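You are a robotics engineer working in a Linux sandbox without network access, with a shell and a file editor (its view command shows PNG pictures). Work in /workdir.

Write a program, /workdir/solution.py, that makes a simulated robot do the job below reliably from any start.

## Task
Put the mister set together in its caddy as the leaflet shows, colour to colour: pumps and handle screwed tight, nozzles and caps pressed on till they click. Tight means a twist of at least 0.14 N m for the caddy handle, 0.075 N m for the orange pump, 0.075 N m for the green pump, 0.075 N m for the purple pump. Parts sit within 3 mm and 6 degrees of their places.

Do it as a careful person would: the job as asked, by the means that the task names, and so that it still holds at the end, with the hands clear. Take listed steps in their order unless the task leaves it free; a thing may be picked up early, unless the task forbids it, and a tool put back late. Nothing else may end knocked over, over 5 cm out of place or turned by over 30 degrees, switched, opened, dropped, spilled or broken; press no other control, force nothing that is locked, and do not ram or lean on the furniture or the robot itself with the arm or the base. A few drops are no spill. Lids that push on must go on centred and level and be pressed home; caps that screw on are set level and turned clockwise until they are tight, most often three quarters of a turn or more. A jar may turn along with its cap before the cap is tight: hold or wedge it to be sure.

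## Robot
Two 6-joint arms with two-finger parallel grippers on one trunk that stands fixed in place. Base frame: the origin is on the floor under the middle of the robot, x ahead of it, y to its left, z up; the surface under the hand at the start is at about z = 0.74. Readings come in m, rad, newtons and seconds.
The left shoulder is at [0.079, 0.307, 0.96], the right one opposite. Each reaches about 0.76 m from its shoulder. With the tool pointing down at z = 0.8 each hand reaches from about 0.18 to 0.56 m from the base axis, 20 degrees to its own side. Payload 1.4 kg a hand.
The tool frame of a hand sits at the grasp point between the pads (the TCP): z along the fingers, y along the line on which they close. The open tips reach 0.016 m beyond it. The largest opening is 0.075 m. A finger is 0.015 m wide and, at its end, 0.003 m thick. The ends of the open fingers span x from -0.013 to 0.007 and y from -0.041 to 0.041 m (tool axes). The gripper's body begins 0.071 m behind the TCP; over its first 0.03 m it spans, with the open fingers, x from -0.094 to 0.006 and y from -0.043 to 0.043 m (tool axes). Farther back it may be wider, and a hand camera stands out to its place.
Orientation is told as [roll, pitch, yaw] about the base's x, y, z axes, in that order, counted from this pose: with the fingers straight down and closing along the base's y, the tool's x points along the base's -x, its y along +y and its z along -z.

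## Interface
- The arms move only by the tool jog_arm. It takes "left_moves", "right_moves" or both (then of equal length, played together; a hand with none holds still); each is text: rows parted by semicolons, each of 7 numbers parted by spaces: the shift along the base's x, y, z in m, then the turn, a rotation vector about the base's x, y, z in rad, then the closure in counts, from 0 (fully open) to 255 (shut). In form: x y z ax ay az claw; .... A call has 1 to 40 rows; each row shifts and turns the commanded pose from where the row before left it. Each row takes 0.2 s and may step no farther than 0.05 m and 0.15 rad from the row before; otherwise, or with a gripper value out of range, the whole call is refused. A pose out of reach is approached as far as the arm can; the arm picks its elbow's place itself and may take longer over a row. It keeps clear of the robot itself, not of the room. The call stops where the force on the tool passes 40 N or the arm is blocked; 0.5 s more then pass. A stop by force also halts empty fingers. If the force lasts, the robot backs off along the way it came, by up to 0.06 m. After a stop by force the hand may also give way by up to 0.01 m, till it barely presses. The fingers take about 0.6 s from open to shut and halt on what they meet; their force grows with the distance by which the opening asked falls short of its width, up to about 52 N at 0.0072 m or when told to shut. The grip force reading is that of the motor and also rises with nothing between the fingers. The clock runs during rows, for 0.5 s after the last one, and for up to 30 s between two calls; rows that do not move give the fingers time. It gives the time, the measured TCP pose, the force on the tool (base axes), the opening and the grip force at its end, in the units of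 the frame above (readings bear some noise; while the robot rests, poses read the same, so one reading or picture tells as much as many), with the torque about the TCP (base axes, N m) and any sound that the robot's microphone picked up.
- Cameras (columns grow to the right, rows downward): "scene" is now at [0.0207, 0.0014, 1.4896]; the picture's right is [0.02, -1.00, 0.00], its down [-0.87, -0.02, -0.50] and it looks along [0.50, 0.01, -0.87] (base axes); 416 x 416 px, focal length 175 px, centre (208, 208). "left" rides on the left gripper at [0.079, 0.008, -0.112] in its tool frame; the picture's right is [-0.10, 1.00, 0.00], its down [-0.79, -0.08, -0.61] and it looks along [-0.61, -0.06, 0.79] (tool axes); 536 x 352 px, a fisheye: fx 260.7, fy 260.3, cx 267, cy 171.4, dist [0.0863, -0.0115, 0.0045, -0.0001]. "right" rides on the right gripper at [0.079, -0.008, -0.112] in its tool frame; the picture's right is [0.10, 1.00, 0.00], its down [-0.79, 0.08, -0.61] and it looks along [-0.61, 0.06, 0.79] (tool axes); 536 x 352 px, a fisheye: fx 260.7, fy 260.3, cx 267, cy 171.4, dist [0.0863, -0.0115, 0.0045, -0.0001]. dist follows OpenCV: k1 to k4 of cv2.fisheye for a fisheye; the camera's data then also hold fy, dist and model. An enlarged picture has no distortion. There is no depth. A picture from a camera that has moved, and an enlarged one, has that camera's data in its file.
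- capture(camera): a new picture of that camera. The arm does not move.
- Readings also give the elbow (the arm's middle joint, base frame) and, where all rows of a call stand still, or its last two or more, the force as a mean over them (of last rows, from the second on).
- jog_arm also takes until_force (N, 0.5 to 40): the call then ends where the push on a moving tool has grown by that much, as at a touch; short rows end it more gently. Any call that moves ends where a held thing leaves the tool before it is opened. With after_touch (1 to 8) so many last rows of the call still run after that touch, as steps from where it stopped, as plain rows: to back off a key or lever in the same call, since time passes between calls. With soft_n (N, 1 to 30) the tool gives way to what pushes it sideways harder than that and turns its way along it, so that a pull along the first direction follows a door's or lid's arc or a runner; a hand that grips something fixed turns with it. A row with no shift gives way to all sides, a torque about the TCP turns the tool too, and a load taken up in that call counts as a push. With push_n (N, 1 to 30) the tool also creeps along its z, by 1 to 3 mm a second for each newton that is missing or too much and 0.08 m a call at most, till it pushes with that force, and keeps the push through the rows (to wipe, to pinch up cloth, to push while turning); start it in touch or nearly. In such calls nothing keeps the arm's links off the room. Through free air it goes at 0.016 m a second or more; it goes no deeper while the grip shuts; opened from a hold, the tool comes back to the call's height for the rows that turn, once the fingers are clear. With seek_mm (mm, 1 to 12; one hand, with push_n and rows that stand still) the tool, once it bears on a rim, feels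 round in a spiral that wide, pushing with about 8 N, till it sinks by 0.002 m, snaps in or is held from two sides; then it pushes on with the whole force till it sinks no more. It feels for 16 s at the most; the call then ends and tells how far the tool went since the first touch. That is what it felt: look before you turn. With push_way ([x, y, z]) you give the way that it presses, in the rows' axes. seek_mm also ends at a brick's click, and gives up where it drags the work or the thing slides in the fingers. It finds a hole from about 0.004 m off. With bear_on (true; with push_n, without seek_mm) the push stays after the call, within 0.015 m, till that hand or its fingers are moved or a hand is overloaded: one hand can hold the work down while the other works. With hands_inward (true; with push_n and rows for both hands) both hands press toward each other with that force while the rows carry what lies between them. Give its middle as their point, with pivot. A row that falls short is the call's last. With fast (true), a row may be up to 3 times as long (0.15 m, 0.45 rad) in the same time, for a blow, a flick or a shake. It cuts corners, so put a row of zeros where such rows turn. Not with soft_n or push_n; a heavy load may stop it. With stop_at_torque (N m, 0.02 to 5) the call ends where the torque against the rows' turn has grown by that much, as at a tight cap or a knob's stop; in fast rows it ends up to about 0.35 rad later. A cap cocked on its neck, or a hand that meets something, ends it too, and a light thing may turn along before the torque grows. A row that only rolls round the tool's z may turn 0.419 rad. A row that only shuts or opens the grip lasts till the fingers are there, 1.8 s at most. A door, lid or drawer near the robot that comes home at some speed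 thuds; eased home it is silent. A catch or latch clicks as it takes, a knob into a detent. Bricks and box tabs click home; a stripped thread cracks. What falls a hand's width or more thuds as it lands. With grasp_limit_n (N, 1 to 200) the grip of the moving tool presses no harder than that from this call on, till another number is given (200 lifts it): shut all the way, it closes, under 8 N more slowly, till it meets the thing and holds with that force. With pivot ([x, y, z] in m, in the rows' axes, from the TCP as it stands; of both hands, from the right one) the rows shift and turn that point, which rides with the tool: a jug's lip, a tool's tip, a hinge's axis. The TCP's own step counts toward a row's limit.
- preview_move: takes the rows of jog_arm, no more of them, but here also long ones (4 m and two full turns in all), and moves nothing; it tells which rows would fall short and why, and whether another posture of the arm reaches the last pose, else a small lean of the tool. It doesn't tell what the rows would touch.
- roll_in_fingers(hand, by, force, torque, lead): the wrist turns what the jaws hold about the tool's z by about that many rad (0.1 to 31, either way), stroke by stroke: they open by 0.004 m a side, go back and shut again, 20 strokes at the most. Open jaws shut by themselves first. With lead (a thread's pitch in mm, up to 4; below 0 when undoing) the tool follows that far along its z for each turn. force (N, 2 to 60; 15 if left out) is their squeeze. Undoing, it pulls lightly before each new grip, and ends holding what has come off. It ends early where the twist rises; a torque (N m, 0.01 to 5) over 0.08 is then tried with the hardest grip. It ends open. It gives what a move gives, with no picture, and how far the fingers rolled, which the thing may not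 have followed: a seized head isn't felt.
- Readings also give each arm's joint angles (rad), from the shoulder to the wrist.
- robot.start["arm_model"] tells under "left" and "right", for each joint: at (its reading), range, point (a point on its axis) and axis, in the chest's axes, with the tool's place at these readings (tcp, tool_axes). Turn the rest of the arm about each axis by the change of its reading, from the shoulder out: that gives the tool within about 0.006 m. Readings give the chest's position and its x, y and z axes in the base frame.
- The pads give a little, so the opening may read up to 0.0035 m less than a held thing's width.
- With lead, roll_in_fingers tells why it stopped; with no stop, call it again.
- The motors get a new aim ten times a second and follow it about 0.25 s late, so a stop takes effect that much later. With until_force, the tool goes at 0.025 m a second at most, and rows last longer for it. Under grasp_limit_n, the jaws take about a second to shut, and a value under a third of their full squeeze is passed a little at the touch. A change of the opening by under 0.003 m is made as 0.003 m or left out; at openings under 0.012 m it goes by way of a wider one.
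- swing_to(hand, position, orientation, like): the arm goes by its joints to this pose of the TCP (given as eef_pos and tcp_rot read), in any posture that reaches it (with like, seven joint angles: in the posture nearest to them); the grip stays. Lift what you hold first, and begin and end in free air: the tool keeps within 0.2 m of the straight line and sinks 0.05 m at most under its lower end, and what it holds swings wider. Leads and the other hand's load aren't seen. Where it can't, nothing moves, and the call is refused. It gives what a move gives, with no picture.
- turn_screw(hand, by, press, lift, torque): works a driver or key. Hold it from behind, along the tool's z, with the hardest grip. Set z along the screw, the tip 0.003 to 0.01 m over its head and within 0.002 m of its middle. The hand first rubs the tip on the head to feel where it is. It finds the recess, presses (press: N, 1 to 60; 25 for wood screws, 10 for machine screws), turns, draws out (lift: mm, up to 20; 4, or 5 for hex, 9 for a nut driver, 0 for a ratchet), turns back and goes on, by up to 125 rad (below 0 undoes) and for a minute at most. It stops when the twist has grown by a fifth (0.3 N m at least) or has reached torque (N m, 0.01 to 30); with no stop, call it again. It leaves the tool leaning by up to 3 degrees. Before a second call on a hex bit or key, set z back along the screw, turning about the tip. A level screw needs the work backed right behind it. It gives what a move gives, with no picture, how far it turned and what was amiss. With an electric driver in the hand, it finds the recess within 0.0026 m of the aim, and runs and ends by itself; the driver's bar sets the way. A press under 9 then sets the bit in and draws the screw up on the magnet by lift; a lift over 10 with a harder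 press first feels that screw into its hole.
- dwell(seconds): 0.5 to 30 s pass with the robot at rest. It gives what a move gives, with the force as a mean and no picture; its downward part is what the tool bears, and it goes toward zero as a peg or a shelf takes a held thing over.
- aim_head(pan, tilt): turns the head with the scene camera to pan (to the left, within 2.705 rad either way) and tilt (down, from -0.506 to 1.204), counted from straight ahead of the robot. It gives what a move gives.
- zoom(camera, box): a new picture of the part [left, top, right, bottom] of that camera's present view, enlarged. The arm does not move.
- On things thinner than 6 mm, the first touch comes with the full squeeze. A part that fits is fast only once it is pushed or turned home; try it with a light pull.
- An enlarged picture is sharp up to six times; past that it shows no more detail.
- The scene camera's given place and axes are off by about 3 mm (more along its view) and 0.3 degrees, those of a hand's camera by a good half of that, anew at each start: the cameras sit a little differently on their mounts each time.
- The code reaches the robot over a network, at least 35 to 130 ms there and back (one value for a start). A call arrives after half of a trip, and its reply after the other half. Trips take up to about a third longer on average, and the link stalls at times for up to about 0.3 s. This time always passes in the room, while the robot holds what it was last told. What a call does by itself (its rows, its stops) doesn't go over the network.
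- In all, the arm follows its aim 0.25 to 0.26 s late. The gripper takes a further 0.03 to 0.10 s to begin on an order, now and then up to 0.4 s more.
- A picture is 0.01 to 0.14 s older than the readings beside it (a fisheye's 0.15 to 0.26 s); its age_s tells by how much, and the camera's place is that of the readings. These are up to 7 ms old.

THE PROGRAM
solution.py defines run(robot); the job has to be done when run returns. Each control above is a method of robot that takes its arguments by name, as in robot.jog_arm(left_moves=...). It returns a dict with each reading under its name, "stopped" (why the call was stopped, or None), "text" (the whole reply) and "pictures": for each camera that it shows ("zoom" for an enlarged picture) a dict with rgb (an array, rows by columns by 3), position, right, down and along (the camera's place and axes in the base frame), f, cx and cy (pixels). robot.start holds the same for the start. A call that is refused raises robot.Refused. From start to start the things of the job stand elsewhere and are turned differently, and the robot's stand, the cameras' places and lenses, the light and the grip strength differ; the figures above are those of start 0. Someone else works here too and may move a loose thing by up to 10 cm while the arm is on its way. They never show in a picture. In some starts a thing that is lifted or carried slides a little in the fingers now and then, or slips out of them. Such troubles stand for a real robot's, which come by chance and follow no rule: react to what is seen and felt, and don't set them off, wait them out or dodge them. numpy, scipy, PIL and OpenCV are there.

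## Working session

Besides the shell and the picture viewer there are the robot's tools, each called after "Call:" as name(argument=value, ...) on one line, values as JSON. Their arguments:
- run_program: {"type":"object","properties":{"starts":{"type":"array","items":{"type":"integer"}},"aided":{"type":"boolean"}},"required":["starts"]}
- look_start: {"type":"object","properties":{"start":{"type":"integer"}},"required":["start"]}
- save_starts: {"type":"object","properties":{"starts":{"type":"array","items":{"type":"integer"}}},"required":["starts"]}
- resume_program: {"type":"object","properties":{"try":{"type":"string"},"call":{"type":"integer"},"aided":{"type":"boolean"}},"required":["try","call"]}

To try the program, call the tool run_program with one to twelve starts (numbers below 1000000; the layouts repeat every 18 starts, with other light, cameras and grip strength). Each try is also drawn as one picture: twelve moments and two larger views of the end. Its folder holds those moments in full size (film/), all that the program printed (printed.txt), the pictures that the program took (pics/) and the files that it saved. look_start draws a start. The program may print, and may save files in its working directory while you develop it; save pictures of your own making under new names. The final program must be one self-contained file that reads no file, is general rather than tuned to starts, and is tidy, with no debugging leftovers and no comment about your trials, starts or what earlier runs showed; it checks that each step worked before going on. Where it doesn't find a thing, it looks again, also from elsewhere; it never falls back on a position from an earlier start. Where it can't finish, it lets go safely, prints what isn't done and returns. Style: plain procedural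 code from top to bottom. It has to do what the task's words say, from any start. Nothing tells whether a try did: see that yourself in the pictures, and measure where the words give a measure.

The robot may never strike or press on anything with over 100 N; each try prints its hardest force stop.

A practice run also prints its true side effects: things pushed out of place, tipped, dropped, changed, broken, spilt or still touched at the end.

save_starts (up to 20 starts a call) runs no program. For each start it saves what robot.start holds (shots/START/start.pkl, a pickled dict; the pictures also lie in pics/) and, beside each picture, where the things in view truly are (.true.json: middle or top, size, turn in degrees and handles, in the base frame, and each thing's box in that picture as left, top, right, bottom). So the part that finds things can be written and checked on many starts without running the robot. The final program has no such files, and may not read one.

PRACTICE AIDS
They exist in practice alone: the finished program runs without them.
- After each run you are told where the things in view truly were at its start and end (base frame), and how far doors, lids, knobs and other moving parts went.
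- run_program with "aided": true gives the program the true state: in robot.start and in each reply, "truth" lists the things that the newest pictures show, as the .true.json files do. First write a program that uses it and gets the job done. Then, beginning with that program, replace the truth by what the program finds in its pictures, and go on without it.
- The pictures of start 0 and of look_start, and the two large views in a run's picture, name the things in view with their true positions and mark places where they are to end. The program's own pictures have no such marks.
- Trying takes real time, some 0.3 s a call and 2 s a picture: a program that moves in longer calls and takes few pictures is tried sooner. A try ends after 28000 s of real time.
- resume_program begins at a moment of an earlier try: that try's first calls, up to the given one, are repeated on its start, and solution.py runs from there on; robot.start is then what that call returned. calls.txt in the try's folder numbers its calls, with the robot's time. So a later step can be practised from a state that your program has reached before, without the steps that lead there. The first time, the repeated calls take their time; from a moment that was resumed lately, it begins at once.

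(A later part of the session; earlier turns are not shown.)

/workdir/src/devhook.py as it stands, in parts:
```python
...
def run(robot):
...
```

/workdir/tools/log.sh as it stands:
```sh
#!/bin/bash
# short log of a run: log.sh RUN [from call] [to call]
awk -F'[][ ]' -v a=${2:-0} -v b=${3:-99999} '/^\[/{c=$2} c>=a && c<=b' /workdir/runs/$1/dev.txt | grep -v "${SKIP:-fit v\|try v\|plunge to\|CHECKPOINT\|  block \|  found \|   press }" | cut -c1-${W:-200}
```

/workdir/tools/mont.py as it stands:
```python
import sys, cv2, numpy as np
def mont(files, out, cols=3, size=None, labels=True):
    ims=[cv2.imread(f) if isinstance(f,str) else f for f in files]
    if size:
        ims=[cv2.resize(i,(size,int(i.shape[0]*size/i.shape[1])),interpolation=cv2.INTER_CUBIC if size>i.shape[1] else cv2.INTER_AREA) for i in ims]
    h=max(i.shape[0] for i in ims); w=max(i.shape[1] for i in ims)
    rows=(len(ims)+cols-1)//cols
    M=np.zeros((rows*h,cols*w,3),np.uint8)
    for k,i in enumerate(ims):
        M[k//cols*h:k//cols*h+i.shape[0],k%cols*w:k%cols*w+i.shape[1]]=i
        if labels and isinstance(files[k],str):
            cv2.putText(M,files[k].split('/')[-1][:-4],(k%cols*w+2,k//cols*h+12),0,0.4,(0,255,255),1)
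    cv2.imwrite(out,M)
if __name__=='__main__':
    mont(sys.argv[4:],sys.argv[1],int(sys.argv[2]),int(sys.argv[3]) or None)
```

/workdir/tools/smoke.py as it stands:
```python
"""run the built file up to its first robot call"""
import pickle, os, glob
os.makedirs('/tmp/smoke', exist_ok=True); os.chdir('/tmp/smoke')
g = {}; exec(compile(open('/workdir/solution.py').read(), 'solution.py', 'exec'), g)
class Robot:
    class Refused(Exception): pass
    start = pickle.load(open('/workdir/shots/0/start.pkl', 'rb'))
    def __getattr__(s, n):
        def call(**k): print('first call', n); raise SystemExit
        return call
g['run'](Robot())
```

Call:
run_program(starts=[54,57,59,70], aided=true)

```text
start 54: the program ran to its end; ended at 1846 s after 1081 calls; force stops 0; side effects: none; picture: runs/042_start54/film.png
truly, at the start (base frame, m): bamboo caddy middle [0.485, -0.008, 0.76], turned -175.0 degrees; orange bottle middle [0.542, 0.135, 0.782], turned 167.0 degrees; green bottle middle [0.446, 0.251, 0.782], turned 158.0 degrees; purple bottle middle [0.431, 0.403, 0.782], turned -9.0 degrees; refill funnel middle [0.461, -0.332, 0.813], turned -158.0 degrees; caddy handle middle [0.313, 0.251, 0.812], turned -164.0 degrees; orange pump middle [0.52, -0.453, 0.753], turned -14.0 degrees; orange nozzle middle [0.391, -0.151, 0.747], turned -151.0 degrees; orange cap middle [0.365, 0.131, 0.754], turned -11.0 degrees; green pump middle [0.373, -0.296, 0.752], turned -130.0 degrees; green nozzle middle [0.346, 0.044, 0.747], turned 33.0 degrees; green cap middle [0.353, 0.189, 0.754], turned -174.0 degrees; purple pump middle [0.563, -0.38, 0.753], turned -179.0 degrees; purple nozzle middle [0.534, -0.159, 0.747], turned 21.0 degrees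; purple cap middle [0.288, 0.333, 0.754], turned 92.0 degrees; pump holder middle [0.451, -0.307, 0.775], turned -68.0 degrees
truly, at the end (base frame, m): bamboo caddy middle [0.485, -0.007, 0.76], turned -173.0 degrees; orange bottle middle [0.52, 0.036, 0.791], turned 159.0 degrees; green bottle middle [0.528, -0.041, 0.791], turned 157.0 degrees; purple bottle middle [0.451, -0.05, 0.791], turned -54.0 degrees; refill funnel middle [0.442, 0.027, 0.77], turned -114.0 degrees; caddy handle middle [0.485, -0.007, 0.841], turned 161.0 degrees; orange pump middle [0.52, 0.036, 0.81], turned -118.0 degrees; orange nozzle middle [0.52, 0.036, 0.853], turned -133.0 degrees; orange cap middle [0.52, 0.036, 0.854], turned -35.0 degrees; green pump middle [0.528, -0.041, 0.81], turned 163.0 degrees; green nozzle middle [0.528, -0.041, 0.852], turned 15.0 degrees; green cap middle [0.528, -0.041, 0.852], turned -177.0 degrees; purple pump middle [0.451, -0.05, 0.81], turned -118.0 degrees; purple nozzle middle [0.451, -0.05, 0.852], turned 52.0 degrees; purple cap middle [0.451, -0.05, 0.852], turned 110.0 degrees; pink mailer right front ear middle [0.319, 0.685, 0.741], turned to -0.0 degrees (shut 90.0, open 0.0)
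truly, parts that move: pink mailer right front ear turns from 90 (shut) to 0 (open) degrees: -0 at the start, -0 to -0 on the way, -0 at the end
Trouble: the fingers have missed the purple nozzle
Trouble: the green cap has not gone home
The mister set is together.

start 57: the program ran to its end; ended at 429 s after 323 calls; force stops 0; side effects: pump purple is still touched; picture: runs/042_start57/film.png
truly, at the start (base frame, m): bamboo caddy middle [0.487, 0.127, 0.76], turned 5.0 degrees; orange bottle middle [0.364, 0.498, 0.782], turned 76.0 degrees; green bottle middle [0.328, 0.414, 0.782], turned -35.0 degrees; purple bottle middle [0.349, 0.238, 0.782], turned -6.0 degrees; refill funnel middle [0.516, -0.18, 0.813], turned -178.0 degrees; caddy handle middle [0.44, 0.383, 0.812], turned -163.0 degrees; orange pump middle [0.395, -0.269, 0.753], turned 145.0 degrees; orange nozzle middle [0.636, -0.159, 0.747], turned 1.0 degrees; orange cap middle [0.386, 0.326, 0.754], turned -66.0 degrees; green pump middle [0.591, -0.096, 0.752], turned -112.0 degrees; green nozzle middle [0.433, -0.026, 0.747], turned -72.0 degrees; green cap middle [0.601, 0.278, 0.754], turned 10.0 degrees; purple pump middle [0.467, -0.205, 0.761], turned 74.0 degrees; purple nozzle middle [0.367, -0.157, 0.747], turned -180.0 degrees; purple cap middle [0.338, 0.1, 0.754], turned 32.0 degrees; pump holder middle [0.515, -0.154, 0.775], turned -88.0 degrees
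truly, at the end (base frame, m): bamboo caddy middle [0.487, 0.127, 0.76], turned 5.0 degrees; orange bottle middle [0.452, 0.086, 0.791], turned 15.0 degrees; green bottle middle [0.445, 0.162, 0.791], turned -97.0 degrees; purple bottle middle [0.522, 0.169, 0.791], turned -7.0 degrees; refill funnel middle [0.53, 0.092, 0.77], turned -152.0 degrees; caddy handle middle [0.44, 0.383, 0.812], turned -163.0 degrees; orange pump middle [0.395, -0.269, 0.753], turned 145.0 degrees; orange nozzle middle [0.636, -0.159, 0.747], turned 1.0 degrees; orange cap middle [0.386, 0.326, 0.754], turned -66.0 degrees; green pump middle [0.591, -0.096, 0.752], turned -112.0 degrees; green nozzle middle [0.433, -0.026, 0.747], turned -72.0 degrees; green cap middle [0.601, 0.278, 0.754], turned 10.0 degrees; purple pump middle [0.106, -0.593, 1.009], turned -22.0 degrees; purple nozzle middle [0.367, -0.157, 0.747], turned -180.0 degrees; purple cap middle [0.338, 0.1, 0.754], turned 32.0 degrees
Trouble: the purple pump is not in the hand as it should be
Trouble: the purple pump cannot be set down as it is held
Trouble: the purple pump cannot be set down as it is held
Trouble: the purple pump cannot be set down as it is held
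Trouble: the purple pump cannot be set down as it is held
Trouble: the purple pump cannot be set down as it is held
Trouble: the purple pump cannot be set down as it is held
Trouble: the purple pump cannot be set down as it is held
Trouble: the purple pump cannot be set down as it is held
^^^^
  File "solution.py", line 2192, in run
    went_well(move_aside, arms[holder()]['load'])
    ~~~~~~~~~^^^^^^^^^^^^^^^^^^^^^^^^^^^^^^^^^^^^
  File "solution.py", line 2160, in went_well
    if not attempt(recover):
           ~~~~~~~^^^^^^^^^
  File "solution.py", line 2148, in attempt
    step(*arguments)
    ~~~~^^^^^^^^^^^^
  File "solution.py", line 2277, in recover
    if _DEV['troubles'] > _DEV.get('max troubles', 8): raise RuntimeError('too many troubles')
                                                       ^^^^^^^^^^^^^^^^^^^^^^^^^^^^^^^^^^^^^^^
RuntimeError: too many troubles

start 59: the program ran to its end; ended at 1041 s after 715 calls; force stops 0; side effects: none; picture: runs/042_start59/film.png
truly, at the start (base frame, m): bamboo caddy middle [0.507, -0.102, 0.76], turned 144.0 degrees; orange bottle middle [0.423, 0.172, 0.782], turned -7.0 degrees; green bottle middle [0.463, 0.058, 0.782], turned -101.0 degrees; purple bottle middle [0.525, 0.073, 0.782], turned 77.0 degrees; refill funnel middle [0.571, -0.382, 0.813], turned 164.0 degrees; caddy handle middle [0.511, 0.208, 0.812], turned 151.0 degrees; orange pump middle [0.698, -0.148, 0.753], turned -151.0 degrees; orange nozzle middle [0.422, -0.26, 0.747], turned 125.0 degrees; orange cap middle [0.723, 0.221, 0.754], turned -88.0 degrees; green pump middle [0.371, -0.27, 0.753], turned -162.0 degrees; green nozzle middle [0.719, -0.462, 0.747], turned 96.0 degrees; green cap middle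 [0.689, 0.092, 0.754], turned 176.0 degrees; purple pump middle [0.365, -0.323, 0.753], turned 138.0 degrees; purple nozzle middle [0.716, -0.245, 0.747], turned -81.0 degrees; purple cap middle [0.617, 0.196, 0.754], turned -140.0 degrees; soap box middle [0.515, 0.385, 0.748], turned -84.0 degrees
truly, at the end (base frame, m): bamboo caddy middle [0.588, -0.123, 0.76], turned 144.0 degrees; orange bottle middle [0.642, -0.115, 0.791], turned -48.0 degrees; green bottle middle [0.597, -0.177, 0.791], turned -123.0 degrees; purple bottle middle [0.533, -0.131, 0.791], turned 66.0 degrees; refill funnel middle [0.58, -0.069, 0.77], turned -169.0 degrees; caddy handle middle [0.511, 0.208, 0.812], turned 151.0 degrees; orange pump middle [0.698, -0.148, 0.753], turned -151.0 degrees; orange nozzle middle [0.422, -0.26, 0.747], turned 125.0 degrees; orange cap middle [0.723, 0.221, 0.754], turned -88.0 degrees; green pump middle [0.597, -0.177, 0.81], turned -153.0 degrees; green nozzle middle [0.719, -0.462, 0.747], turned 96.0 degrees; green cap middle [0.689, 0.092, 0.754], turned 176.0 degrees; purple pump middle [0.533, -0.131, 0.81], turned -144.0 degrees; purple nozzle middle [0.716, -0.245, 0.747], turned -81.0 degrees; purple cap middle [0.617, 0.196, 0.754], turned -140.0 degrees; pink mailer right front ear middle [0.419, 0.585, 0.741], turned to -0.0 degrees (shut 90.0, open 0.0)
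truly, parts that move: pink mailer right front ear turns from 90 (shut) to 0 (open) degrees: -0 at the start, -0 to -0 on the way, -0 at the end
Trouble: the right camera does not find the caddy
Trouble: neither hand can get the orange pump to its place
Trouble: neither hand can get the orange pump to its place
Trouble: neither hand can get the purple nozzle to its place
Trouble: neither hand can get the orange pump to its place
Trouble: neither hand can get the orange pump to its place
Trouble: neither hand can get the orange pump to its place
Trouble: neither hand can get the orange pump to its place
Trouble: neither hand can get the orange pump to its place
Not done: orange pump, orange nozzle, green nozzle, purple nozzle, orange cap, green cap, purple cap, handle

start 70: the program ran to its end; ended at 1538 s after 921 calls; force stops 0; side effects: none; picture: runs/042_start70/film.png
truly, at the start (base frame, m): bamboo caddy middle [0.532, 0.126, 0.76], turned -94.0 degrees; orange bottle middle [0.54, -0.051, 0.782], turned 113.0 degrees; green bottle middle [0.669, 0.017, 0.782], turned 75.0 degrees; purple bottle middle [0.439, 0.409, 0.782], turned -44.0 degrees; refill funnel middle [0.62, -0.305, 0.813], turned -176.0 degrees; caddy handle middle [0.656, 0.382, 0.812], turned 143.0 degrees; orange pump middle [0.499, -0.386, 0.753], turned 116.0 degrees; orange nozzle middle [0.504, -0.137, 0.747], turned 66.0 degrees; orange cap middle [0.651, 0.076, 0.754], turned -56.0 degrees; green pump middle [0.435, -0.249, 0.753], turned 176.0 degrees; green nozzle middle [0.413, -0.162, 0.747], turned -172.0 degrees; green cap middle [0.402, 0.091, 0.754], turned -144.0 degrees; purple pump middle [0.507, -0.226, 0.753], turned -19.0 degrees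; purple nozzle middle [0.454, -0.128, 0.747], turned 50.0 degrees; purple cap middle [0.451, -0.074, 0.754], turned -169.0 degrees
truly, at the end (base frame, m): bamboo caddy middle [0.532, 0.127, 0.76], turned -94.0 degrees; orange bottle middle [0.495, 0.169, 0.791], turned 151.0 degrees; green bottle middle [0.573, 0.163, 0.791], turned 62.0 degrees; purple bottle middle [0.568, 0.085, 0.791], turned -138.0 degrees; refill funnel middle [0.49, 0.092, 0.77], turned -136.0 degrees; caddy handle middle [0.438, -0.13, 0.812], turned 90.0 degrees; orange pump middle [0.495, 0.169, 0.81], turned -75.0 degrees; orange nozzle middle [0.495, 0.169, 0.853], turned 92.0 degrees; orange cap middle [0.453, 0.283, 0.754], turned -32.0 degrees; green pump middle [0.573, 0.163, 0.81], turned -128.0 degrees; green nozzle middle [0.738, 0.206, 0.747], turned -49.0 degrees; green cap middle [0.402, 0.091, 0.754], turned -144.0 degrees; purple pump middle [0.568, 0.085, 0.81], turned 142.0 degrees; purple nozzle middle [0.568, 0.085, 0.853], turned 35.0 degrees; purple cap middle [0.451, -0.074, 0.754], turned -169.0 degrees
Trouble: the green nozzle is not on its seat
Trouble: neither hand can get the green nozzle to its place
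Trouble: neither hand can get the green nozzle to its place
Trouble: neither hand can get the green nozzle to its place
Trouble: neither hand can get the green nozzle to its place
Trouble: neither hand can get the green nozzle to its place
Trouble: neither hand can get the green nozzle to its place
Not done: green nozzle, orange cap, green cap, purple cap, handle
```

```bash
cd /workdir
SKIP="fit v\|try v\|plunge to\|CHECKPOINT\|  block \|  found \|   press \|stroke grip\|inspect.*pump\|inspect handle" W=170 tools/log.sh 042_start54
```

```text
[95 169s]   fence orange nozzle now 0 later 0
[95 169s]   fence green nozzle now 0 later 0
[95 169s]   fence purple nozzle now 0 later 0
[95 169s]   fence orange cap now 0 later 0
[95 169s]  plan funnel right lean -20 span 36 open 56 grasp 0.4 total 1.0
[105 185s]  put: cost 1.2 seat [0. 0. 1.]
[108 190s]   attempt funnel 0
[121 212s]   inspect funnel off [ 0.2  -0.05  0.75] tilt 1.8 share 0.69
[121 212s] DONE funnel (array([-42.,  34.,  10.]), 0, [0.485, -0.008, 0.76], -175.0) cpu 33
[130 218s]  plan green bottle left lean -40 span 36 open 56 grasp 1.4 total 3.5
[140 234s]  put: cost 2.0 seat [-0.  0.  1.]
[143 239s]   attempt green bottle 0
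[155 258s]   inspect green bottle off [-0.02  0.03 -0.42] tilt 1.1 share 0.92
[155 258s] DONE green bottle (array([ 43., -36.,  31.]), 0, [0.485, -0.008, 0.76], -175.0) cpu 36
[155 258s]  plan orange bottle left lean -30 span 36 open 56 grasp 0.8 total 2.0
[165 272s]  put: cost 1.3 seat [-0.  0.  1.]
[168 275s]   attempt orange bottle 0
[179 292s]   inspect orange bottle off [-0.09 -0.11 -0.52] tilt 0.3 share 0.92
[179 292s] DONE orange bottle (array([36., 42., 31.]), 0, [0.485, -0.008, 0.76], -175.0) cpu 37
[179 292s]  plan purple bottle left lean -30 span 36 open 56 grasp 0.8 total 2.0
[189 306s]  put: cost 1.3 seat [-0.  0.  1.]
[192 313s]   attempt purple bottle 0
[205 334s]   inspect purple bottle off [ 0.14  0.18 -0.36] tilt 0.3 share 0.85
[205 334s] DONE purple bottle (array([-35., -43.,  31.]), 0, [0.485, -0.008, 0.76], -175.0) cpu 38
[218 348s]  plan green pump right lean 50 span 27 open 47 grasp 1.3 total 7.4
[228 363s]  put: cost 6.7 seat [-0.  0.  1.]
[232 370s]   attempt green pump 0
[248 399s]  strokes green pump right lean 40 sweep 108 cost 1.9
[333 572s] DONE green pump (array([ 43., -35.,  50.]), 0, [0.486, -0.008, 0.76], -175.0) cpu 46
[333 572s]  plan orange pump right lean 80 span 27 open 37 grasp 8.3 total 24.1
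[343 588s]  put: cost 15.8 [400.82 -67.93 754.36] [-0.81  0.58  0.  ]
[353 608s]  plan orange pump right lean -50 span 27 open 47 grasp 1.7 total 4.8
[363 627s]  put: cost 3.3 seat [-0. -0.  1.]
[367 636s]   attempt orange pump 0
[382 662s]  strokes orange pump left lean 40 sweep 108 cost 1.8
[468 839s] DONE orange pump (array([36., 43., 50.]), 0, [0.486, -0.008, 0.76], -175.0) cpu 54
[473 851s]  plan purple pump right lean -110 span 27 open 47 grasp 1.2 total 17.8
[483 867s]  put: cost 16.6 [400.82 -67.93 754.36] [-0.81  0.58  0.  ]
[494 890s]  plan purple pump right lean -50 span 27 open 47 grasp 1.8 total 5.0
[504 905s]  put: cost 3.3 seat [-0.  0.  1.]
[508 913s]   attempt purple pump 0
[525 944s]  strokes purple pump right lean 20 sweep 108 cost 0.6
[610 1113s] DONE purple pump (array([-35., -42.,  50.]), 0, [0.486, -0.008, 0.76], -175.0) cpu 65
[619 1119s]  plan green nozzle right lean -30 span 14 open 34 grasp 0.8 total 2.2
[629 1137s]  put: cost 1.6 seat [-0. -0.  1.]
[633 1141s]   attempt green nozzle 0
[643 1159s]    seen height 7.2 foot [1.47 0.73 6.29] tilt [0.65 0.44]
[648 1164s]    seen height 4.9 foot [1.43 0.71 3.96] tilt [ 0.05 -0.02]
[650 1165s]   ROBOT jog_arm ['heard: snap']
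[656 1172s]   inspect green nozzle off [ 0.09 -0.16  0.41] tilt 1.3 share 0.92
[656 1172s] DONE green nozzle (array([ 42., -36.,  92.]), 0, [0.486, -0.008, 0.76], -175.0) cpu 68
[656 1172s]  plan orange nozzle left lean -30 span 14 open 34 grasp 0.8 total 2.3
[667 1195s]  put: cost 1.5 seat [-0.  0.  1.]
[671 1200s]   attempt orange nozzle 0
[683 1223s]    seen height 6.6 foot [0.64 1.61 6.93] tilt [0.24 0.06]
[688 1228s]    seen height 6.5 foot [0.4  1.8  6.96] tilt [-0.13  0.34]
[691 1231s]    seen height 16.6 foot [ 1.06  1.28 16.63] tilt [-0.74  0.73]
[691 1231s]   attempt orange nozzle 1
[702 1251s]    seen height 7.4 foot [ 1.8  -1.44  6.04] tilt [-0.25  0.1 ]
[706 1254s]   ROBOT jog_arm ['heard: snap']
[712 1261s]   inspect orange nozzle off [-0.09 -0.1   0.43] tilt 1.0 share 0.97
[712 1261s] DONE orange nozzle (array([36., 41., 93.]), 1, [0.486, -0.008, 0.76], -175.0) cpu 71
[712 1261s]  plan purple nozzle right lean -20 span 14 open 34 grasp 0.4 total 0.9
[720 1280s] TROUBLE the fingers have missed the purple nozzle ['attempt', 'put_in', 'put_in', 'pick', 'grasp']
[734 1291s]  plan purple nozzle right lean -20 span 14 open 34 grasp 0.4 total 0.9
[744 1308s]  put: cost 0.6 seat [ 0. -0.  1.]
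[748 1312s]   attempt purple nozzle 0
[757 1327s]    seen height 7.1 foot [1.3  0.88 5.83] tilt [0.26 0.17]
[762 1332s]    seen height 4.7 foot [1.56 1.02 3.11] tilt [-0.15 -0.18]
[764 1334s]   ROBOT jog_arm ['heard: snap']
[770 1341s]   inspect purple nozzle off [ 0.02 -0.08  0.24] tilt 1.3 share 0.89
[770 1341s] DONE purple nozzle (array([-35., -42.,  92.]), 0, [0.486, -0.008, 0.76], -175.0) cpu 75
[779 1346s]  plan green cap right lean -30 span 27 open 47 grasp 1.8 total 3.4
[789 1366s]  put: cost 2.0 seat [-0.01 -0.    1.  ]
[793 1370s]   attempt green cap 0
[801 1383s]    seen height 2.3 foot [1.35 0.83 1.08] tilt [-1.92 -0.96]
[806 1388s]    seen height 1.5 foot [1.63 1.03 0.14] tilt [-0.1  0. ]
[809 1391s]    seen height 8.4 foot [1.43 0.93 7.26] tilt [-0.47 -0.3 ]
[815 1396s]   inspect green cap off [0.11 0.15 2.02] tilt 0.1 share 0.98
[815 1396s] TROUBLE the green cap has not gone home ['attempt', 'put_in', 'put_in', 'set_on_seat', 'leave_on_seat']
[827 1406s]  plan orange cap left lean -30 span 27 open 47 grasp 0.8 total 2.6
[837 1424s]  put: cost 2.1 seat [-0.  0.  1.]
[841 1428s]   attempt orange cap 0
[853 1451s]    seen height 2.4 foot [ 0.88 -0.98  1.44] tilt [-1.44  0.3 ]
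[858 1456s]    seen height 1.9 foot [ 1.29 -1.48  0.54] tilt [-0.2   0.41]
[861 1459s]    seen height 8.5 foot [-0.06 -0.5   8.33] tilt [-0.67  0.41]
[867 1464s]   inspect orange cap off [ 0.14 -0.11  1.97] tilt 0.2 share 0.97
[867 1464s] DONE orange cap (array([36., 41., 94.]), 0, [0.486, -0.008, 0.76], -175.0) cpu 81
[867 1464s]  plan purple cap left lean -30 span 27 open 47 grasp 1.4 total 2.8
[877 1479s]  put: cost 1.6 seat [-0. -0.  1.]
[881 1486s]   attempt purple cap 0
[891 1504s]    seen height 2.3 foot [ 0.69 -1.15  1.3 ] tilt [-1.15  1.34]
[895 1508s]   ROBOT jog_arm ['heard: snap']
[901 1515s]   inspect purple cap off [-0.15  0.2   1.25] tilt 0.4 share 0.98
[901 1515s] DONE purple cap (array([-35., -42.,  92.]), 0, [0.486, -0.008, 0.76], -175.0) cpu 83
[901 1515s]  plan green cap right lean -30 span 27 open 47 grasp 0.8 total 2.5
[906 1530s]   inspect green cap off [0.03 0.13 1.99] tilt 0.4 share 0.98
[916 1542s]   ROBOT jog_arm ['heard: snap']
[922 1550s]   inspect green cap off [-0.2  -0.11  1.17] tilt 0.4 share 0.98
[922 1550s] DONE green cap (array([ 42., -36.,  92.]), 0, [0.486, -0.008, 0.76], -175.0) cpu 84
[931 1555s]  plan handle left lean -30 span 28 open 48 grasp 0.8 total 3.6
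[941 1570s]  put: cost 3.0 seat [-0. -0.  1.]
[944 1575s]   attempt handle 0
[957 1596s]  strokes handle right lean 40 sweep 108 cost 2.2
[1064 1820s]   ROBOT jog_arm ['stopped in row 7 (right hand): the torque grew by the amount asked; the commanded pose is now the measured one']
[1072 1831s]   ROBOT jog_arm ['stopped in row 3 (right hand): the torque grew by the amount asked; the commanded pose is now the measured one']
[1080 1839s] DONE handle (array([ 0.,  0., 81.]), 0, [0.485, -0.007, 0.76], -173.0) cpu 89
[1081 1846s] END cpu 89
```

View /workdir/runs/042_start54/film.png

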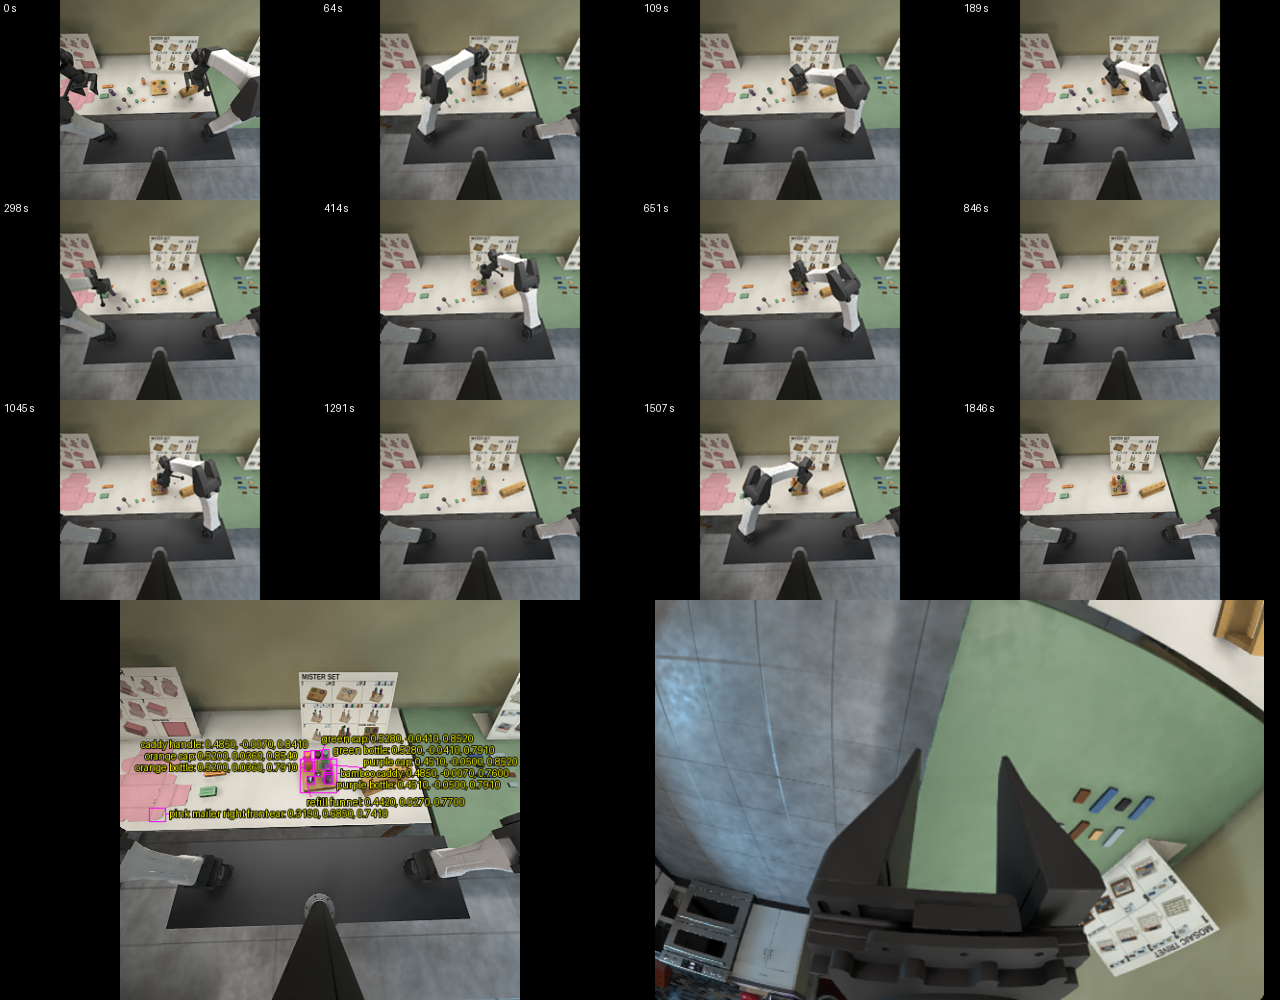

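```bash
cd /workdir && sed -n '713,724p' runs/042_start54/calls.txt | cut -c1-220; SKIP="try v\|CHECKPOINT\|  block \|  found " W=170 tools/log.sh 042_start54 712 722 | grep -v " s "; echo ---- 57; SKIP="try v\|CHECKPOINT\|  block \|  found \| s " W=170 tools/log.sh 042_start57 200 250 | tail -50
```

```text
713 1267.2 s jog_arm
714 1268.4 s jog_arm
715 1273.5 s jog_arm
716 1274.7 s jog_arm
717 1274.7 s zoom
718 1276.2 s jog_arm
719 1277.7 s jog_arm
720 1280.1 s jog_arm
721 1280.8 s jog_arm
722 1282.0 s jog_arm
723 1283.1 s jog_arm
724 1284.7 s jog_arm
[712 1261s]   fit v119 l bottle+pump 0.89 n156 [ 0.2 -0.5  0.5] [-0.3 -0.2 -0. ]
[712 1261s]   fit v119 l nozzle 0.97 n66 [-0.1 -0.1  0.4] [-0.8  0.1  0. ]
[712 1261s]   fit v119 l nozzle 0.33 n70 [ 0.  -0.   2.1] [-0.2  0.1  0. ]
[712 1261s]   inspect orange nozzle off [-0.09 -0.1   0.43] tilt 1.0 share 0.97
[712 1261s] DONE orange nozzle (array([36., 41., 93.]), 1, [0.486, -0.008, 0.76], -175.0) cpu 71
[712 1261s]  plan purple nozzle right lean -20 span 14 open 34 grasp 0.4 total 0.9
[717 1275s]   fit v120 r nozzle 0.93 n80 [ 0.4 -0.4  0. ] [ 0.  0. -0.]
[720 1280s] TROUBLE the fingers have missed the purple nozzle ['attempt', 'put_in', 'put_in', 'pick', 'grasp']
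---- 57
[227 378s]   fit v46 r pump 0.00 n18 [ 0. -0. -0.] [-0.  0. -0.]
[227 378s]   fit v46 r pump 0.32 n28 [-0.7  2.9  6.9] [1.2 4.1 1.6]
[227 378s]   fit v46 r pump 0.00 n0 [-0. -0. -0.] [0. 0. 0.]
[227 378s]   fit v46 r pump 0.00 n11 [ 0.  0. -0.] [0. 0. 0.]
[227 378s]   fit v46 r pump 0.22 n54 [ 0.  -0.8  3.4] [-0.4 -8.4 -0.4]
[227 378s]   fit v46 r pump 0.10 n89 [0.1 0.4 2. ] [ 0.2 -6.4  0.2]
[227 378s]   fit v46 r pump 0.00 n0 [-0. -0.  0.] [-0. -0.  0.]
[227 378s]   fit v46 r pump 0.00 n11 [-0. -0. -0.] [-0. -0.  0.]
[227 378s]   fit v46 r pump 0.08 n100 [-0.1  2.6  9.8] [1.4 4.3 0.5]
[227 378s]   fit v46 r pump 0.01 n108 [0.2 0.2 5.5] [  0.2 -11.6   0.1]
[227 378s] TROUBLE the purple pump is not in the hand as it should be ['attempt', 'put_in', 'put_in', 'pick', 'check_load']
[230 381s]   fit v47 r pump 0.00 n1 [ 0.  0. -0.] [-0.  0.  0.]
[230 381s]   fit v47 r pump 0.00 n1 [ 0.  0. -0.] [-0.  0.  0.]
[230 381s]   fit v47 r pump 0.00 n10 [ 0.  0. -0.] [-0.  0.  0.]
[230 381s]   fit v47 r pump 0.00 n1 [ 0. -0.  0.] [-0.  0. -0.]
[230 381s]   fit v47 r pump 0.00 n12 [ 0. -0. -0.] [-0.  0. -0.]
[230 381s]   fit v47 r pump 0.00 n0 [ 0.  0. -0.] [-0.  0. -0.]
[230 381s]   fit v47 r pump 0.00 n23 [ 0.  0. -0.] [-0.  0. -0.]
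[230 381s]   fit v47 r pump 0.00 n0 [-0. -0.  0.] [0. 0. 0.]
[230 381s]   fit v47 r pump 0.00 n9 [-0. -0. -0.] [0. 0. 0.]
[230 381s]   fit v47 r pump 0.00 n16 [ 0. -0.  0.] [-0.  0.  0.]
[230 381s]   fit v47 r pump 0.29 n47 [-0.9  2.8 -0.8] [ 0.8 -1.3  1. ]
[230 381s]   fit v47 r pump 0.00 n0 [ 0. -0. -0.] [-0.  0.  0.]
[230 381s]   fit v47 r pump 0.00 n9 [ 0. -0. -0.] [-0.  0.  0.]
[230 381s]   fit v47 r pump 0.46 n69 [ 0.1 -2.1  2.4] [-1.  -3.7 -1. ]
[230 381s]   fit v47 r pump 0.17 n85 [-0.2 -0.6  4.2] [-0.5 -4.4 -0.4]
[230 381s]   fit v47 r pump 0.00 n0 [ 0. -0. -0.] [-0.  0. -0.]
[230 381s]   fit v47 r pump 0.00 n11 [ 0. -0.  0.] [-0.  0. -0.]
[230 381s]   fit v47 r pump 0.15 n118 [0.2 1.  1. ] [ 0.6 -3.4  0.3]
[230 381s]   fit v47 r pump 0.17 n125 [ 0.4 -1.8  4.3] [-0.9  0.5 -0.2]
[239 386s] TROUBLE the purple pump cannot be set down as it is held ['attempt', 'put_in', 'put_in', 'plan_put']
[242 391s]   fit v49 r pump 0.00 n69 [ 0.  0. -0.] [0. 0. 0.]
[242 391s]   fit v49 r pump 0.00 n69 [0. 0. 0.] [0. 0. 0.]
[242 391s]   fit v49 r pump 0.00 n89 [-0.  0.  0.] [0. 0. 0.]
[242 391s]   fit v49 r pump 0.00 n27 [ 0. -0.  0.] [-0. -0.  0.]
[242 391s]   fit v49 r pump 0.00 n38 [0. 0. 0.] [-0. -0.  0.]
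[242 391s]   fit v49 r pump 0.00 n104 [0. 0. 0.] [ 0. -0.  0.]
[242 391s]   fit v49 r pump 0.21 n110 [-0.1 -2.7  7.9] [-1.2 -2.4 -0.4]
[242 391s]   fit v49 r pump 0.00 n14 [ 0. -0.  0.] [ 0. -0.  0.]
[242 391s]   fit v49 r pump 0.00 n33 [ 0. -0.  0.] [ 0. -0.  0.]
[242 391s]   fit v49 r pump 0.14 n132 [-0.1 -2.2  6.6] [-0.8 -5.5 -0.2]
[242 391s]   fit v49 r pump 0.11 n147 [-0.  -1.7  4.8] [-0.8 -5.7 -0.2]
[242 391s]   fit v49 r pump 0.00 n0 [-0.  0.  0.] [-0. -0.  0.]
[242 391s]   fit v49 r pump 0.00 n8 [-0.  0.  0.] [-0. -0.  0.]
[242 391s]   fit v49 r pump 0.11 n177 [0.3 0.1 2.8] [ 0.2 -5.9 -0. ]
[242 391s]   fit v49 r pump 0.11 n184 [0.2 0.6 1.5] [ 0.4 -6.8 -0. ]
[242 391s]   fit v49 r pump 0.00 n6 [0. 0. 0.] [-0.  0.  0.]
[242 391s]   fit v49 r pump 0.00 n8 [0. 0. 0.] [-0.  0.  0.]
[242 391s]   fit v49 r pump 0.12 n166 [0.8 1.5 4.1] [  0.8 -16.8  -0.4]
[242 391s]   fit v49 r pump 0.11 n133 [0.5 1.6 2. ] [  1.2 -13.9  -0.5]
```

```bash
cd /workdir && echo ---- 70;  SKIP="fit v\|try v\|plunge to\|CHECKPOINT\|  block \|  found \|   press \|stroke grip\|inspect.*pump\|inspect handle\|attempt.* 0\|inspect.*bottle" W=150 tools/log.sh 042_start70 | cut -c1-150 | head -80
```

```text
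---- 70
[86 144s]   fence orange cap now 5 later 300
[86 144s]  plan orange cap left lean -40 span 27 open 47 grasp 4.8 total 16.2
[96 162s]  put: cost 11.3 [455.63 284.44 740.24] [0. 0. 1.]
[106 178s]   fence green cap now 0 later 0
[106 178s]  plan funnel right lean -40 span 36 open 56 grasp 1.5 total 3.7
[117 199s]  put: cost 2.1 seat [0. 0. 1.]
[132 224s]   inspect funnel off [0.29 0.18 0.85] tilt 1.3 share 0.73
[132 224s] DONE funnel (array([-42., -35.,  10.]), 0, [0.532, 0.126, 0.76], -94.0) cpu 25
[141 230s]  plan green bottle left lean -60 span 36 open 56 grasp 6.5 total 10.9
[151 249s]  put: cost 4.3 seat [ 0. -0.  1.]
[161 268s]   attempt green bottle 1
[166 278s]   attempt green bottle 2
[179 300s] DONE green bottle (array([42., 37., 31.]), 0, [0.532, 0.126, 0.76], -94.0) cpu 28
[179 300s]  plan purple bottle left lean -30 span 36 open 56 grasp 0.8 total 2.4
[189 314s]  put: cost 1.7 seat [-0.  0.  1.]
[204 338s] DONE purple bottle (array([ 36., -42.,  31.]), 0, [0.532, 0.126, 0.76], -94.0) cpu 29
[204 338s]  plan orange bottle left lean -40 span 36 open 56 grasp 1.4 total 3.5
[214 352s]  put: cost 2.1 seat [-0. -0.  1.]
[226 376s]   attempt orange bottle 1
[234 393s]   attempt orange bottle 2
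[242 411s]   attempt orange bottle 3
[250 428s]   attempt orange bottle 4
[256 441s]   attempt orange bottle 5
[270 464s] DONE orange bottle (array([-36.,  41.,  31.]), 0, [0.531, 0.126, 0.76], -94.0) cpu 32
[283 477s]  plan green pump right lean -110 span 27 open 37 grasp 4.6 total 23.9
[293 495s]  put: cost 19.4 [ 536.26 -415.68  753.69] [-0.11  0.99  0.  ]
[303 513s]  plan green pump right lean -70 span 27 open 47 grasp 1.2 total 7.4
[313 527s]  put: cost 6.6 seat [-0. -0.  1.]
[331 558s]  strokes green pump left lean 40 sweep 108 cost 1.9
[417 737s] DONE green pump (array([41., 37., 50.]), 0, [0.532, 0.127, 0.76], -94.0) cpu 43
[422 749s]  plan purple pump right lean 80 span 27 open 47 grasp 0.1 total 15.7
[432 765s]  put: cost 15.5 [482.5   20.58 753.69] [-0.8 -0.6  0. ]
[442 784s]  plan purple pump left lean -50 span 27 open 47 grasp 4.0 total 7.1
[453 809s]  put: cost 3.2 seat [-0.  0.  1.]
[474 848s]  strokes purple pump left lean 50 sweep 108 cost 2.4
[559 1017s] DONE purple pump (array([ 36., -42.,  50.]), 0, [0.532, 0.127, 0.76], -94.0) cpu 55
[564 1029s]  plan orange pump right lean -100 span 27 open 47 grasp 0.3 total 16.4
[574 1045s]  put: cost 16.0 [ 444.77 -215.72  753.69] [ 0.32 -0.95  0.  ]
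[584 1061s]  plan orange pump right lean -60 span 27 open 47 grasp 1.0 total 5.5
[594 1074s]  put: cost 4.6 seat [-0.  0.  1.]
[611 1105s]  strokes orange pump left lean 10 sweep 108 cost 0.6
[697 1282s] DONE orange pump (array([-37.,  42.,  50.]), 0, [0.532, 0.127, 0.76], -94.0) cpu 65
[706 1287s]  plan green nozzle left lean -30 span 14 open 34 grasp 1.6 total 3.1
[716 1305s]  put: cost 1.6 seat [-0.  0.  1.]
[729 1326s]    seen height 9.7 foot [-1.18 -3.38  7.7 ] tilt [-0.88  0.29]
[734 1330s]    seen height 9.7 foot [-1.21 -3.4   7.63] tilt [-0.87 -0.06]
[737 1333s]    seen height 8.6 foot [-0.12 -0.88  8.11] tilt [-0.94  0.38]
[743 1338s]   inspect green nozzle off [ 2.43 -0.27 -1.61] tilt 0.9 share 0.20
[743 1338s] TROUBLE the green nozzle is not on its seat ['attempt', 'put_in', 'put_in', 'set_on_seat', 'leave_on_seat', 'inspect']
[755 1347s]  plan purple nozzle left lean -40 span 14 open 34 grasp 1.6 total 3.6
[765 1368s]  put: cost 2.0 seat [-0.  0.  1.]
[778 1387s]    seen height 7.6 foot [-0.55 -1.13  7.1 ] tilt [0.18 0.03]
[783 1392s]    seen height 4.8 foot [-0.51 -1.07  4.33] tilt [ 0.06 -0.49]
[784 1392s]   ROBOT jog_arm ['heard: snap']
[790 1399s]   inspect purple nozzle off [0.05 0.03 0.22] tilt 1.1 share 0.70
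[790 1399s] DONE purple nozzle (array([ 36., -42.,  93.]), 0, [0.532, 0.127, 0.76], -94.0) cpu 73
[790 1399s]  plan orange nozzle left lean -40 span 14 open 34 grasp 2.4 total 4.5
[800 1412s]  put: cost 2.0 seat [ 0. -0.  1.]
[816 1439s]    seen height 7.9 foot [-1.32 -3.35  6.32] tilt [-2.37  0.99]
[821 1444s]    seen height 4.9 foot [-1.21 -3.18  3.41] tilt [-2.02  0.62]
[822 1444s]   ROBOT jog_arm ['heard: snap']
[828 1451s]   inspect orange nozzle off [0.01 0.06 0.12] tilt 1.1 share 0.78
[828 1451s] DONE orange nozzle (array([-37.,  42.,  93.]), 1, [0.532, 0.127, 0.76], -94.0) cpu 75
[845 1473s] TROUBLE neither hand can get the green nozzle to its place ['attempt', 'put_in', 'put_in', 'pick', 'grasp', 'hover_at', 'plan_pick']
[857 1484s]  plan handle left lean -50 span 28 open 48 grasp 2.1 total 14.3
[867 1503s]  put: cost 12.3 [ 437.84 -137.09  740.24] [0. 0. 1.]
[877 1524s] TROUBLE neither hand can get the green nozzle to its place ['attempt', 'put_in', 'put_in', 'pick', 'grasp', 'hover_at', 'plan_pick']
[889 1534s] TROUBLE neither hand can get the green nozzle to its place ['attempt', 'put_in', 'put_in', 'pick', 'grasp', 'hover_at', 'plan_pick']
[897 1534s] TROUBLE neither hand can get the green nozzle to its place ['attempt', 'put_in', 'put_in', 'pick', 'grasp', 'hover_at', 'plan_pick']
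[905 1534s] TROUBLE neither hand can get the green nozzle to its place ['attempt', 'put_in', 'put_in', 'pick', 'grasp', 'hover_at', 'plan_pick']
[913 1534s] TROUBLE neither hand can get the green nozzle to its place ['attempt', 'put_in', 'put_in', 'pick', 'grasp', 'hover_at', 'plan_pick']
[921 1534s] END cpu 89
```

```bash
cd /workdir && SKIP="try v\|CHECKPOINT\|  block \|  found \| s \|   press" W=150 tools/log.sh 042_start70 706 745; SKIP="try v\|CHECKPOINT\|  block \|  found \| s " W=170 tools/log.sh 042_start57 210 227 | grep -v " 0\.[0-3]. n" | tail; V=$(grep "^\[7[0-4][0-9] .*fit v.* l " runs/042_start70/dev.txt | sed 's/.*fit v\([0-9]*\).*/\1/' | uniq | tail -8); python3 tools/mont.py tmp/m.png 4 330 $(for v in $V; do printf "runs/042_start70/v/%03d.jpg " $v; done) runs/042_start57/v/04[4567].jpg
```

```text
[706 1287s]  plan green nozzle left lean -30 span 14 open 34 grasp 1.6 total 3.1
[710 1297s]   fit v115 l nozzle 0.91 n81 [ 0.2 -0.5  0. ] [-0.  0. -0.]
[716 1305s]   fit v116 l nozzle 1.00 n62 [0.1 0.4 1. ] [ 0.2 -0.7 -0. ]
[716 1305s]  put: cost 1.6 seat [-0.  0.  1.]
[719 1310s]   fit v117 l caddy 1.00 n114 [-0.3 -0.1 -0. ] [-0. -0.  0.]
[720 1310s]   fit v118 l nozzle 1.00 n23 [0.  0.1 0. ] [-0.   0.1 -0. ]
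[720 1310s]   fit v118 l bottle+pump 0.92 n138 [ 0.8  0.9 -0.1] [-0.3  0.1  0. ]
[720 1310s]   attempt green nozzle 0
[721 1313s]    plunge to 20.7 miss [-1.28 -0.68  0.05] trim [0. 0. 0.]
[722 1315s]    plunge to 13.7 miss [-0.05 -0.77 -0.15] trim [ 1.28  0.68 -0.05]
[723 1315s]   fit v119 l nozzle 0.92 n26 [ 0.  -0.2 -0.1] [ 0.1 -0.3  0. ]
[723 1315s]   fit v119 l bottle+pump 0.94 n154 [ 0.7  0.7 -0. ] [-0.4  0.   0. ]
[724 1318s]    plunge to 12.0 miss [-0.64  0.09 -0.13] trim [1.31 1.3  0.07]
[725 1320s]    plunge to 12.0 miss [ 0.18 -0.13  0.72] trim [1.63 1.26 0.14]
[726 1323s]    plunge to 6.0 miss [ 2.36 -0.72  2.7 ] trim [ 1.54  1.32 -0.22]
[729 1326s]   fit v120 l nozzle 1.00 n27 [ 0.  -0.1 -0. ] [ 0.1 -0.2  0. ]
[729 1326s]   fit v120 l bottle+pump 0.92 n163 [1.  1.1 0. ] [-0.5  0.2  0. ]
[729 1326s]    seen height 9.7 foot [-1.18 -3.38  7.7 ] tilt [-0.88  0.29]
[734 1330s]   fit v121 l nozzle 1.00 n27 [ 0. -0. -0.] [-0. -0. -0.]
[734 1330s]   fit v121 l bottle+pump 0.93 n159 [ 2.7  3.1 -2.5] [-0.4 -0.1  0. ]
[734 1330s]    seen height 9.7 foot [-1.21 -3.4   7.63] tilt [-0.87 -0.06]
[737 1333s]   fit v122 l nozzle 0.96 n25 [0.  0.1 0. ] [ 0.1 -0.1 -0. ]
[737 1333s]   fit v122 l bottle+pump 0.91 n162 [0.3 0.2 5.8] [-0.5  0.3  0. ]
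[737 1333s]    seen height 8.6 foot [-0.12 -0.88  8.11] tilt [-0.94  0.38]
[743 1338s]   fit v123 l bottle+pump 0.91 n155 [0.5 0.6 0.2] [-0.4  0.2  0. ]
[743 1338s]   fit v123 l nozzle 0.20 n65 [ 2.4 -0.3 -1.6] [0.  0.7 0. ]
[743 1338s]   fit v123 l nozzle 0.17 n66 [ 0.5 -0.4  3.5] [ 0.6  0.5 -0. ]
[743 1338s]   inspect green nozzle off [ 2.43 -0.27 -1.61] tilt 0.9 share 0.20
[743 1338s] TROUBLE the green nozzle is not on its seat ['attempt', 'put_in', 'put_in', 'set_on_seat', 'leave_on_seat', 'inspect']
[217 359s]  plan purple pump right lean -115 span 3 open 23 grasp 0.7 total 17.3
[221 370s]   fit v45 r pump 0.88 n162 [-1.2  0.1 -0.3] [ 0.   0.8 -0.3]
[227 378s] TROUBLE the purple pump is not in the hand as it should be ['attempt', 'put_in', 'put_in', 'pick', 'check_load']
```

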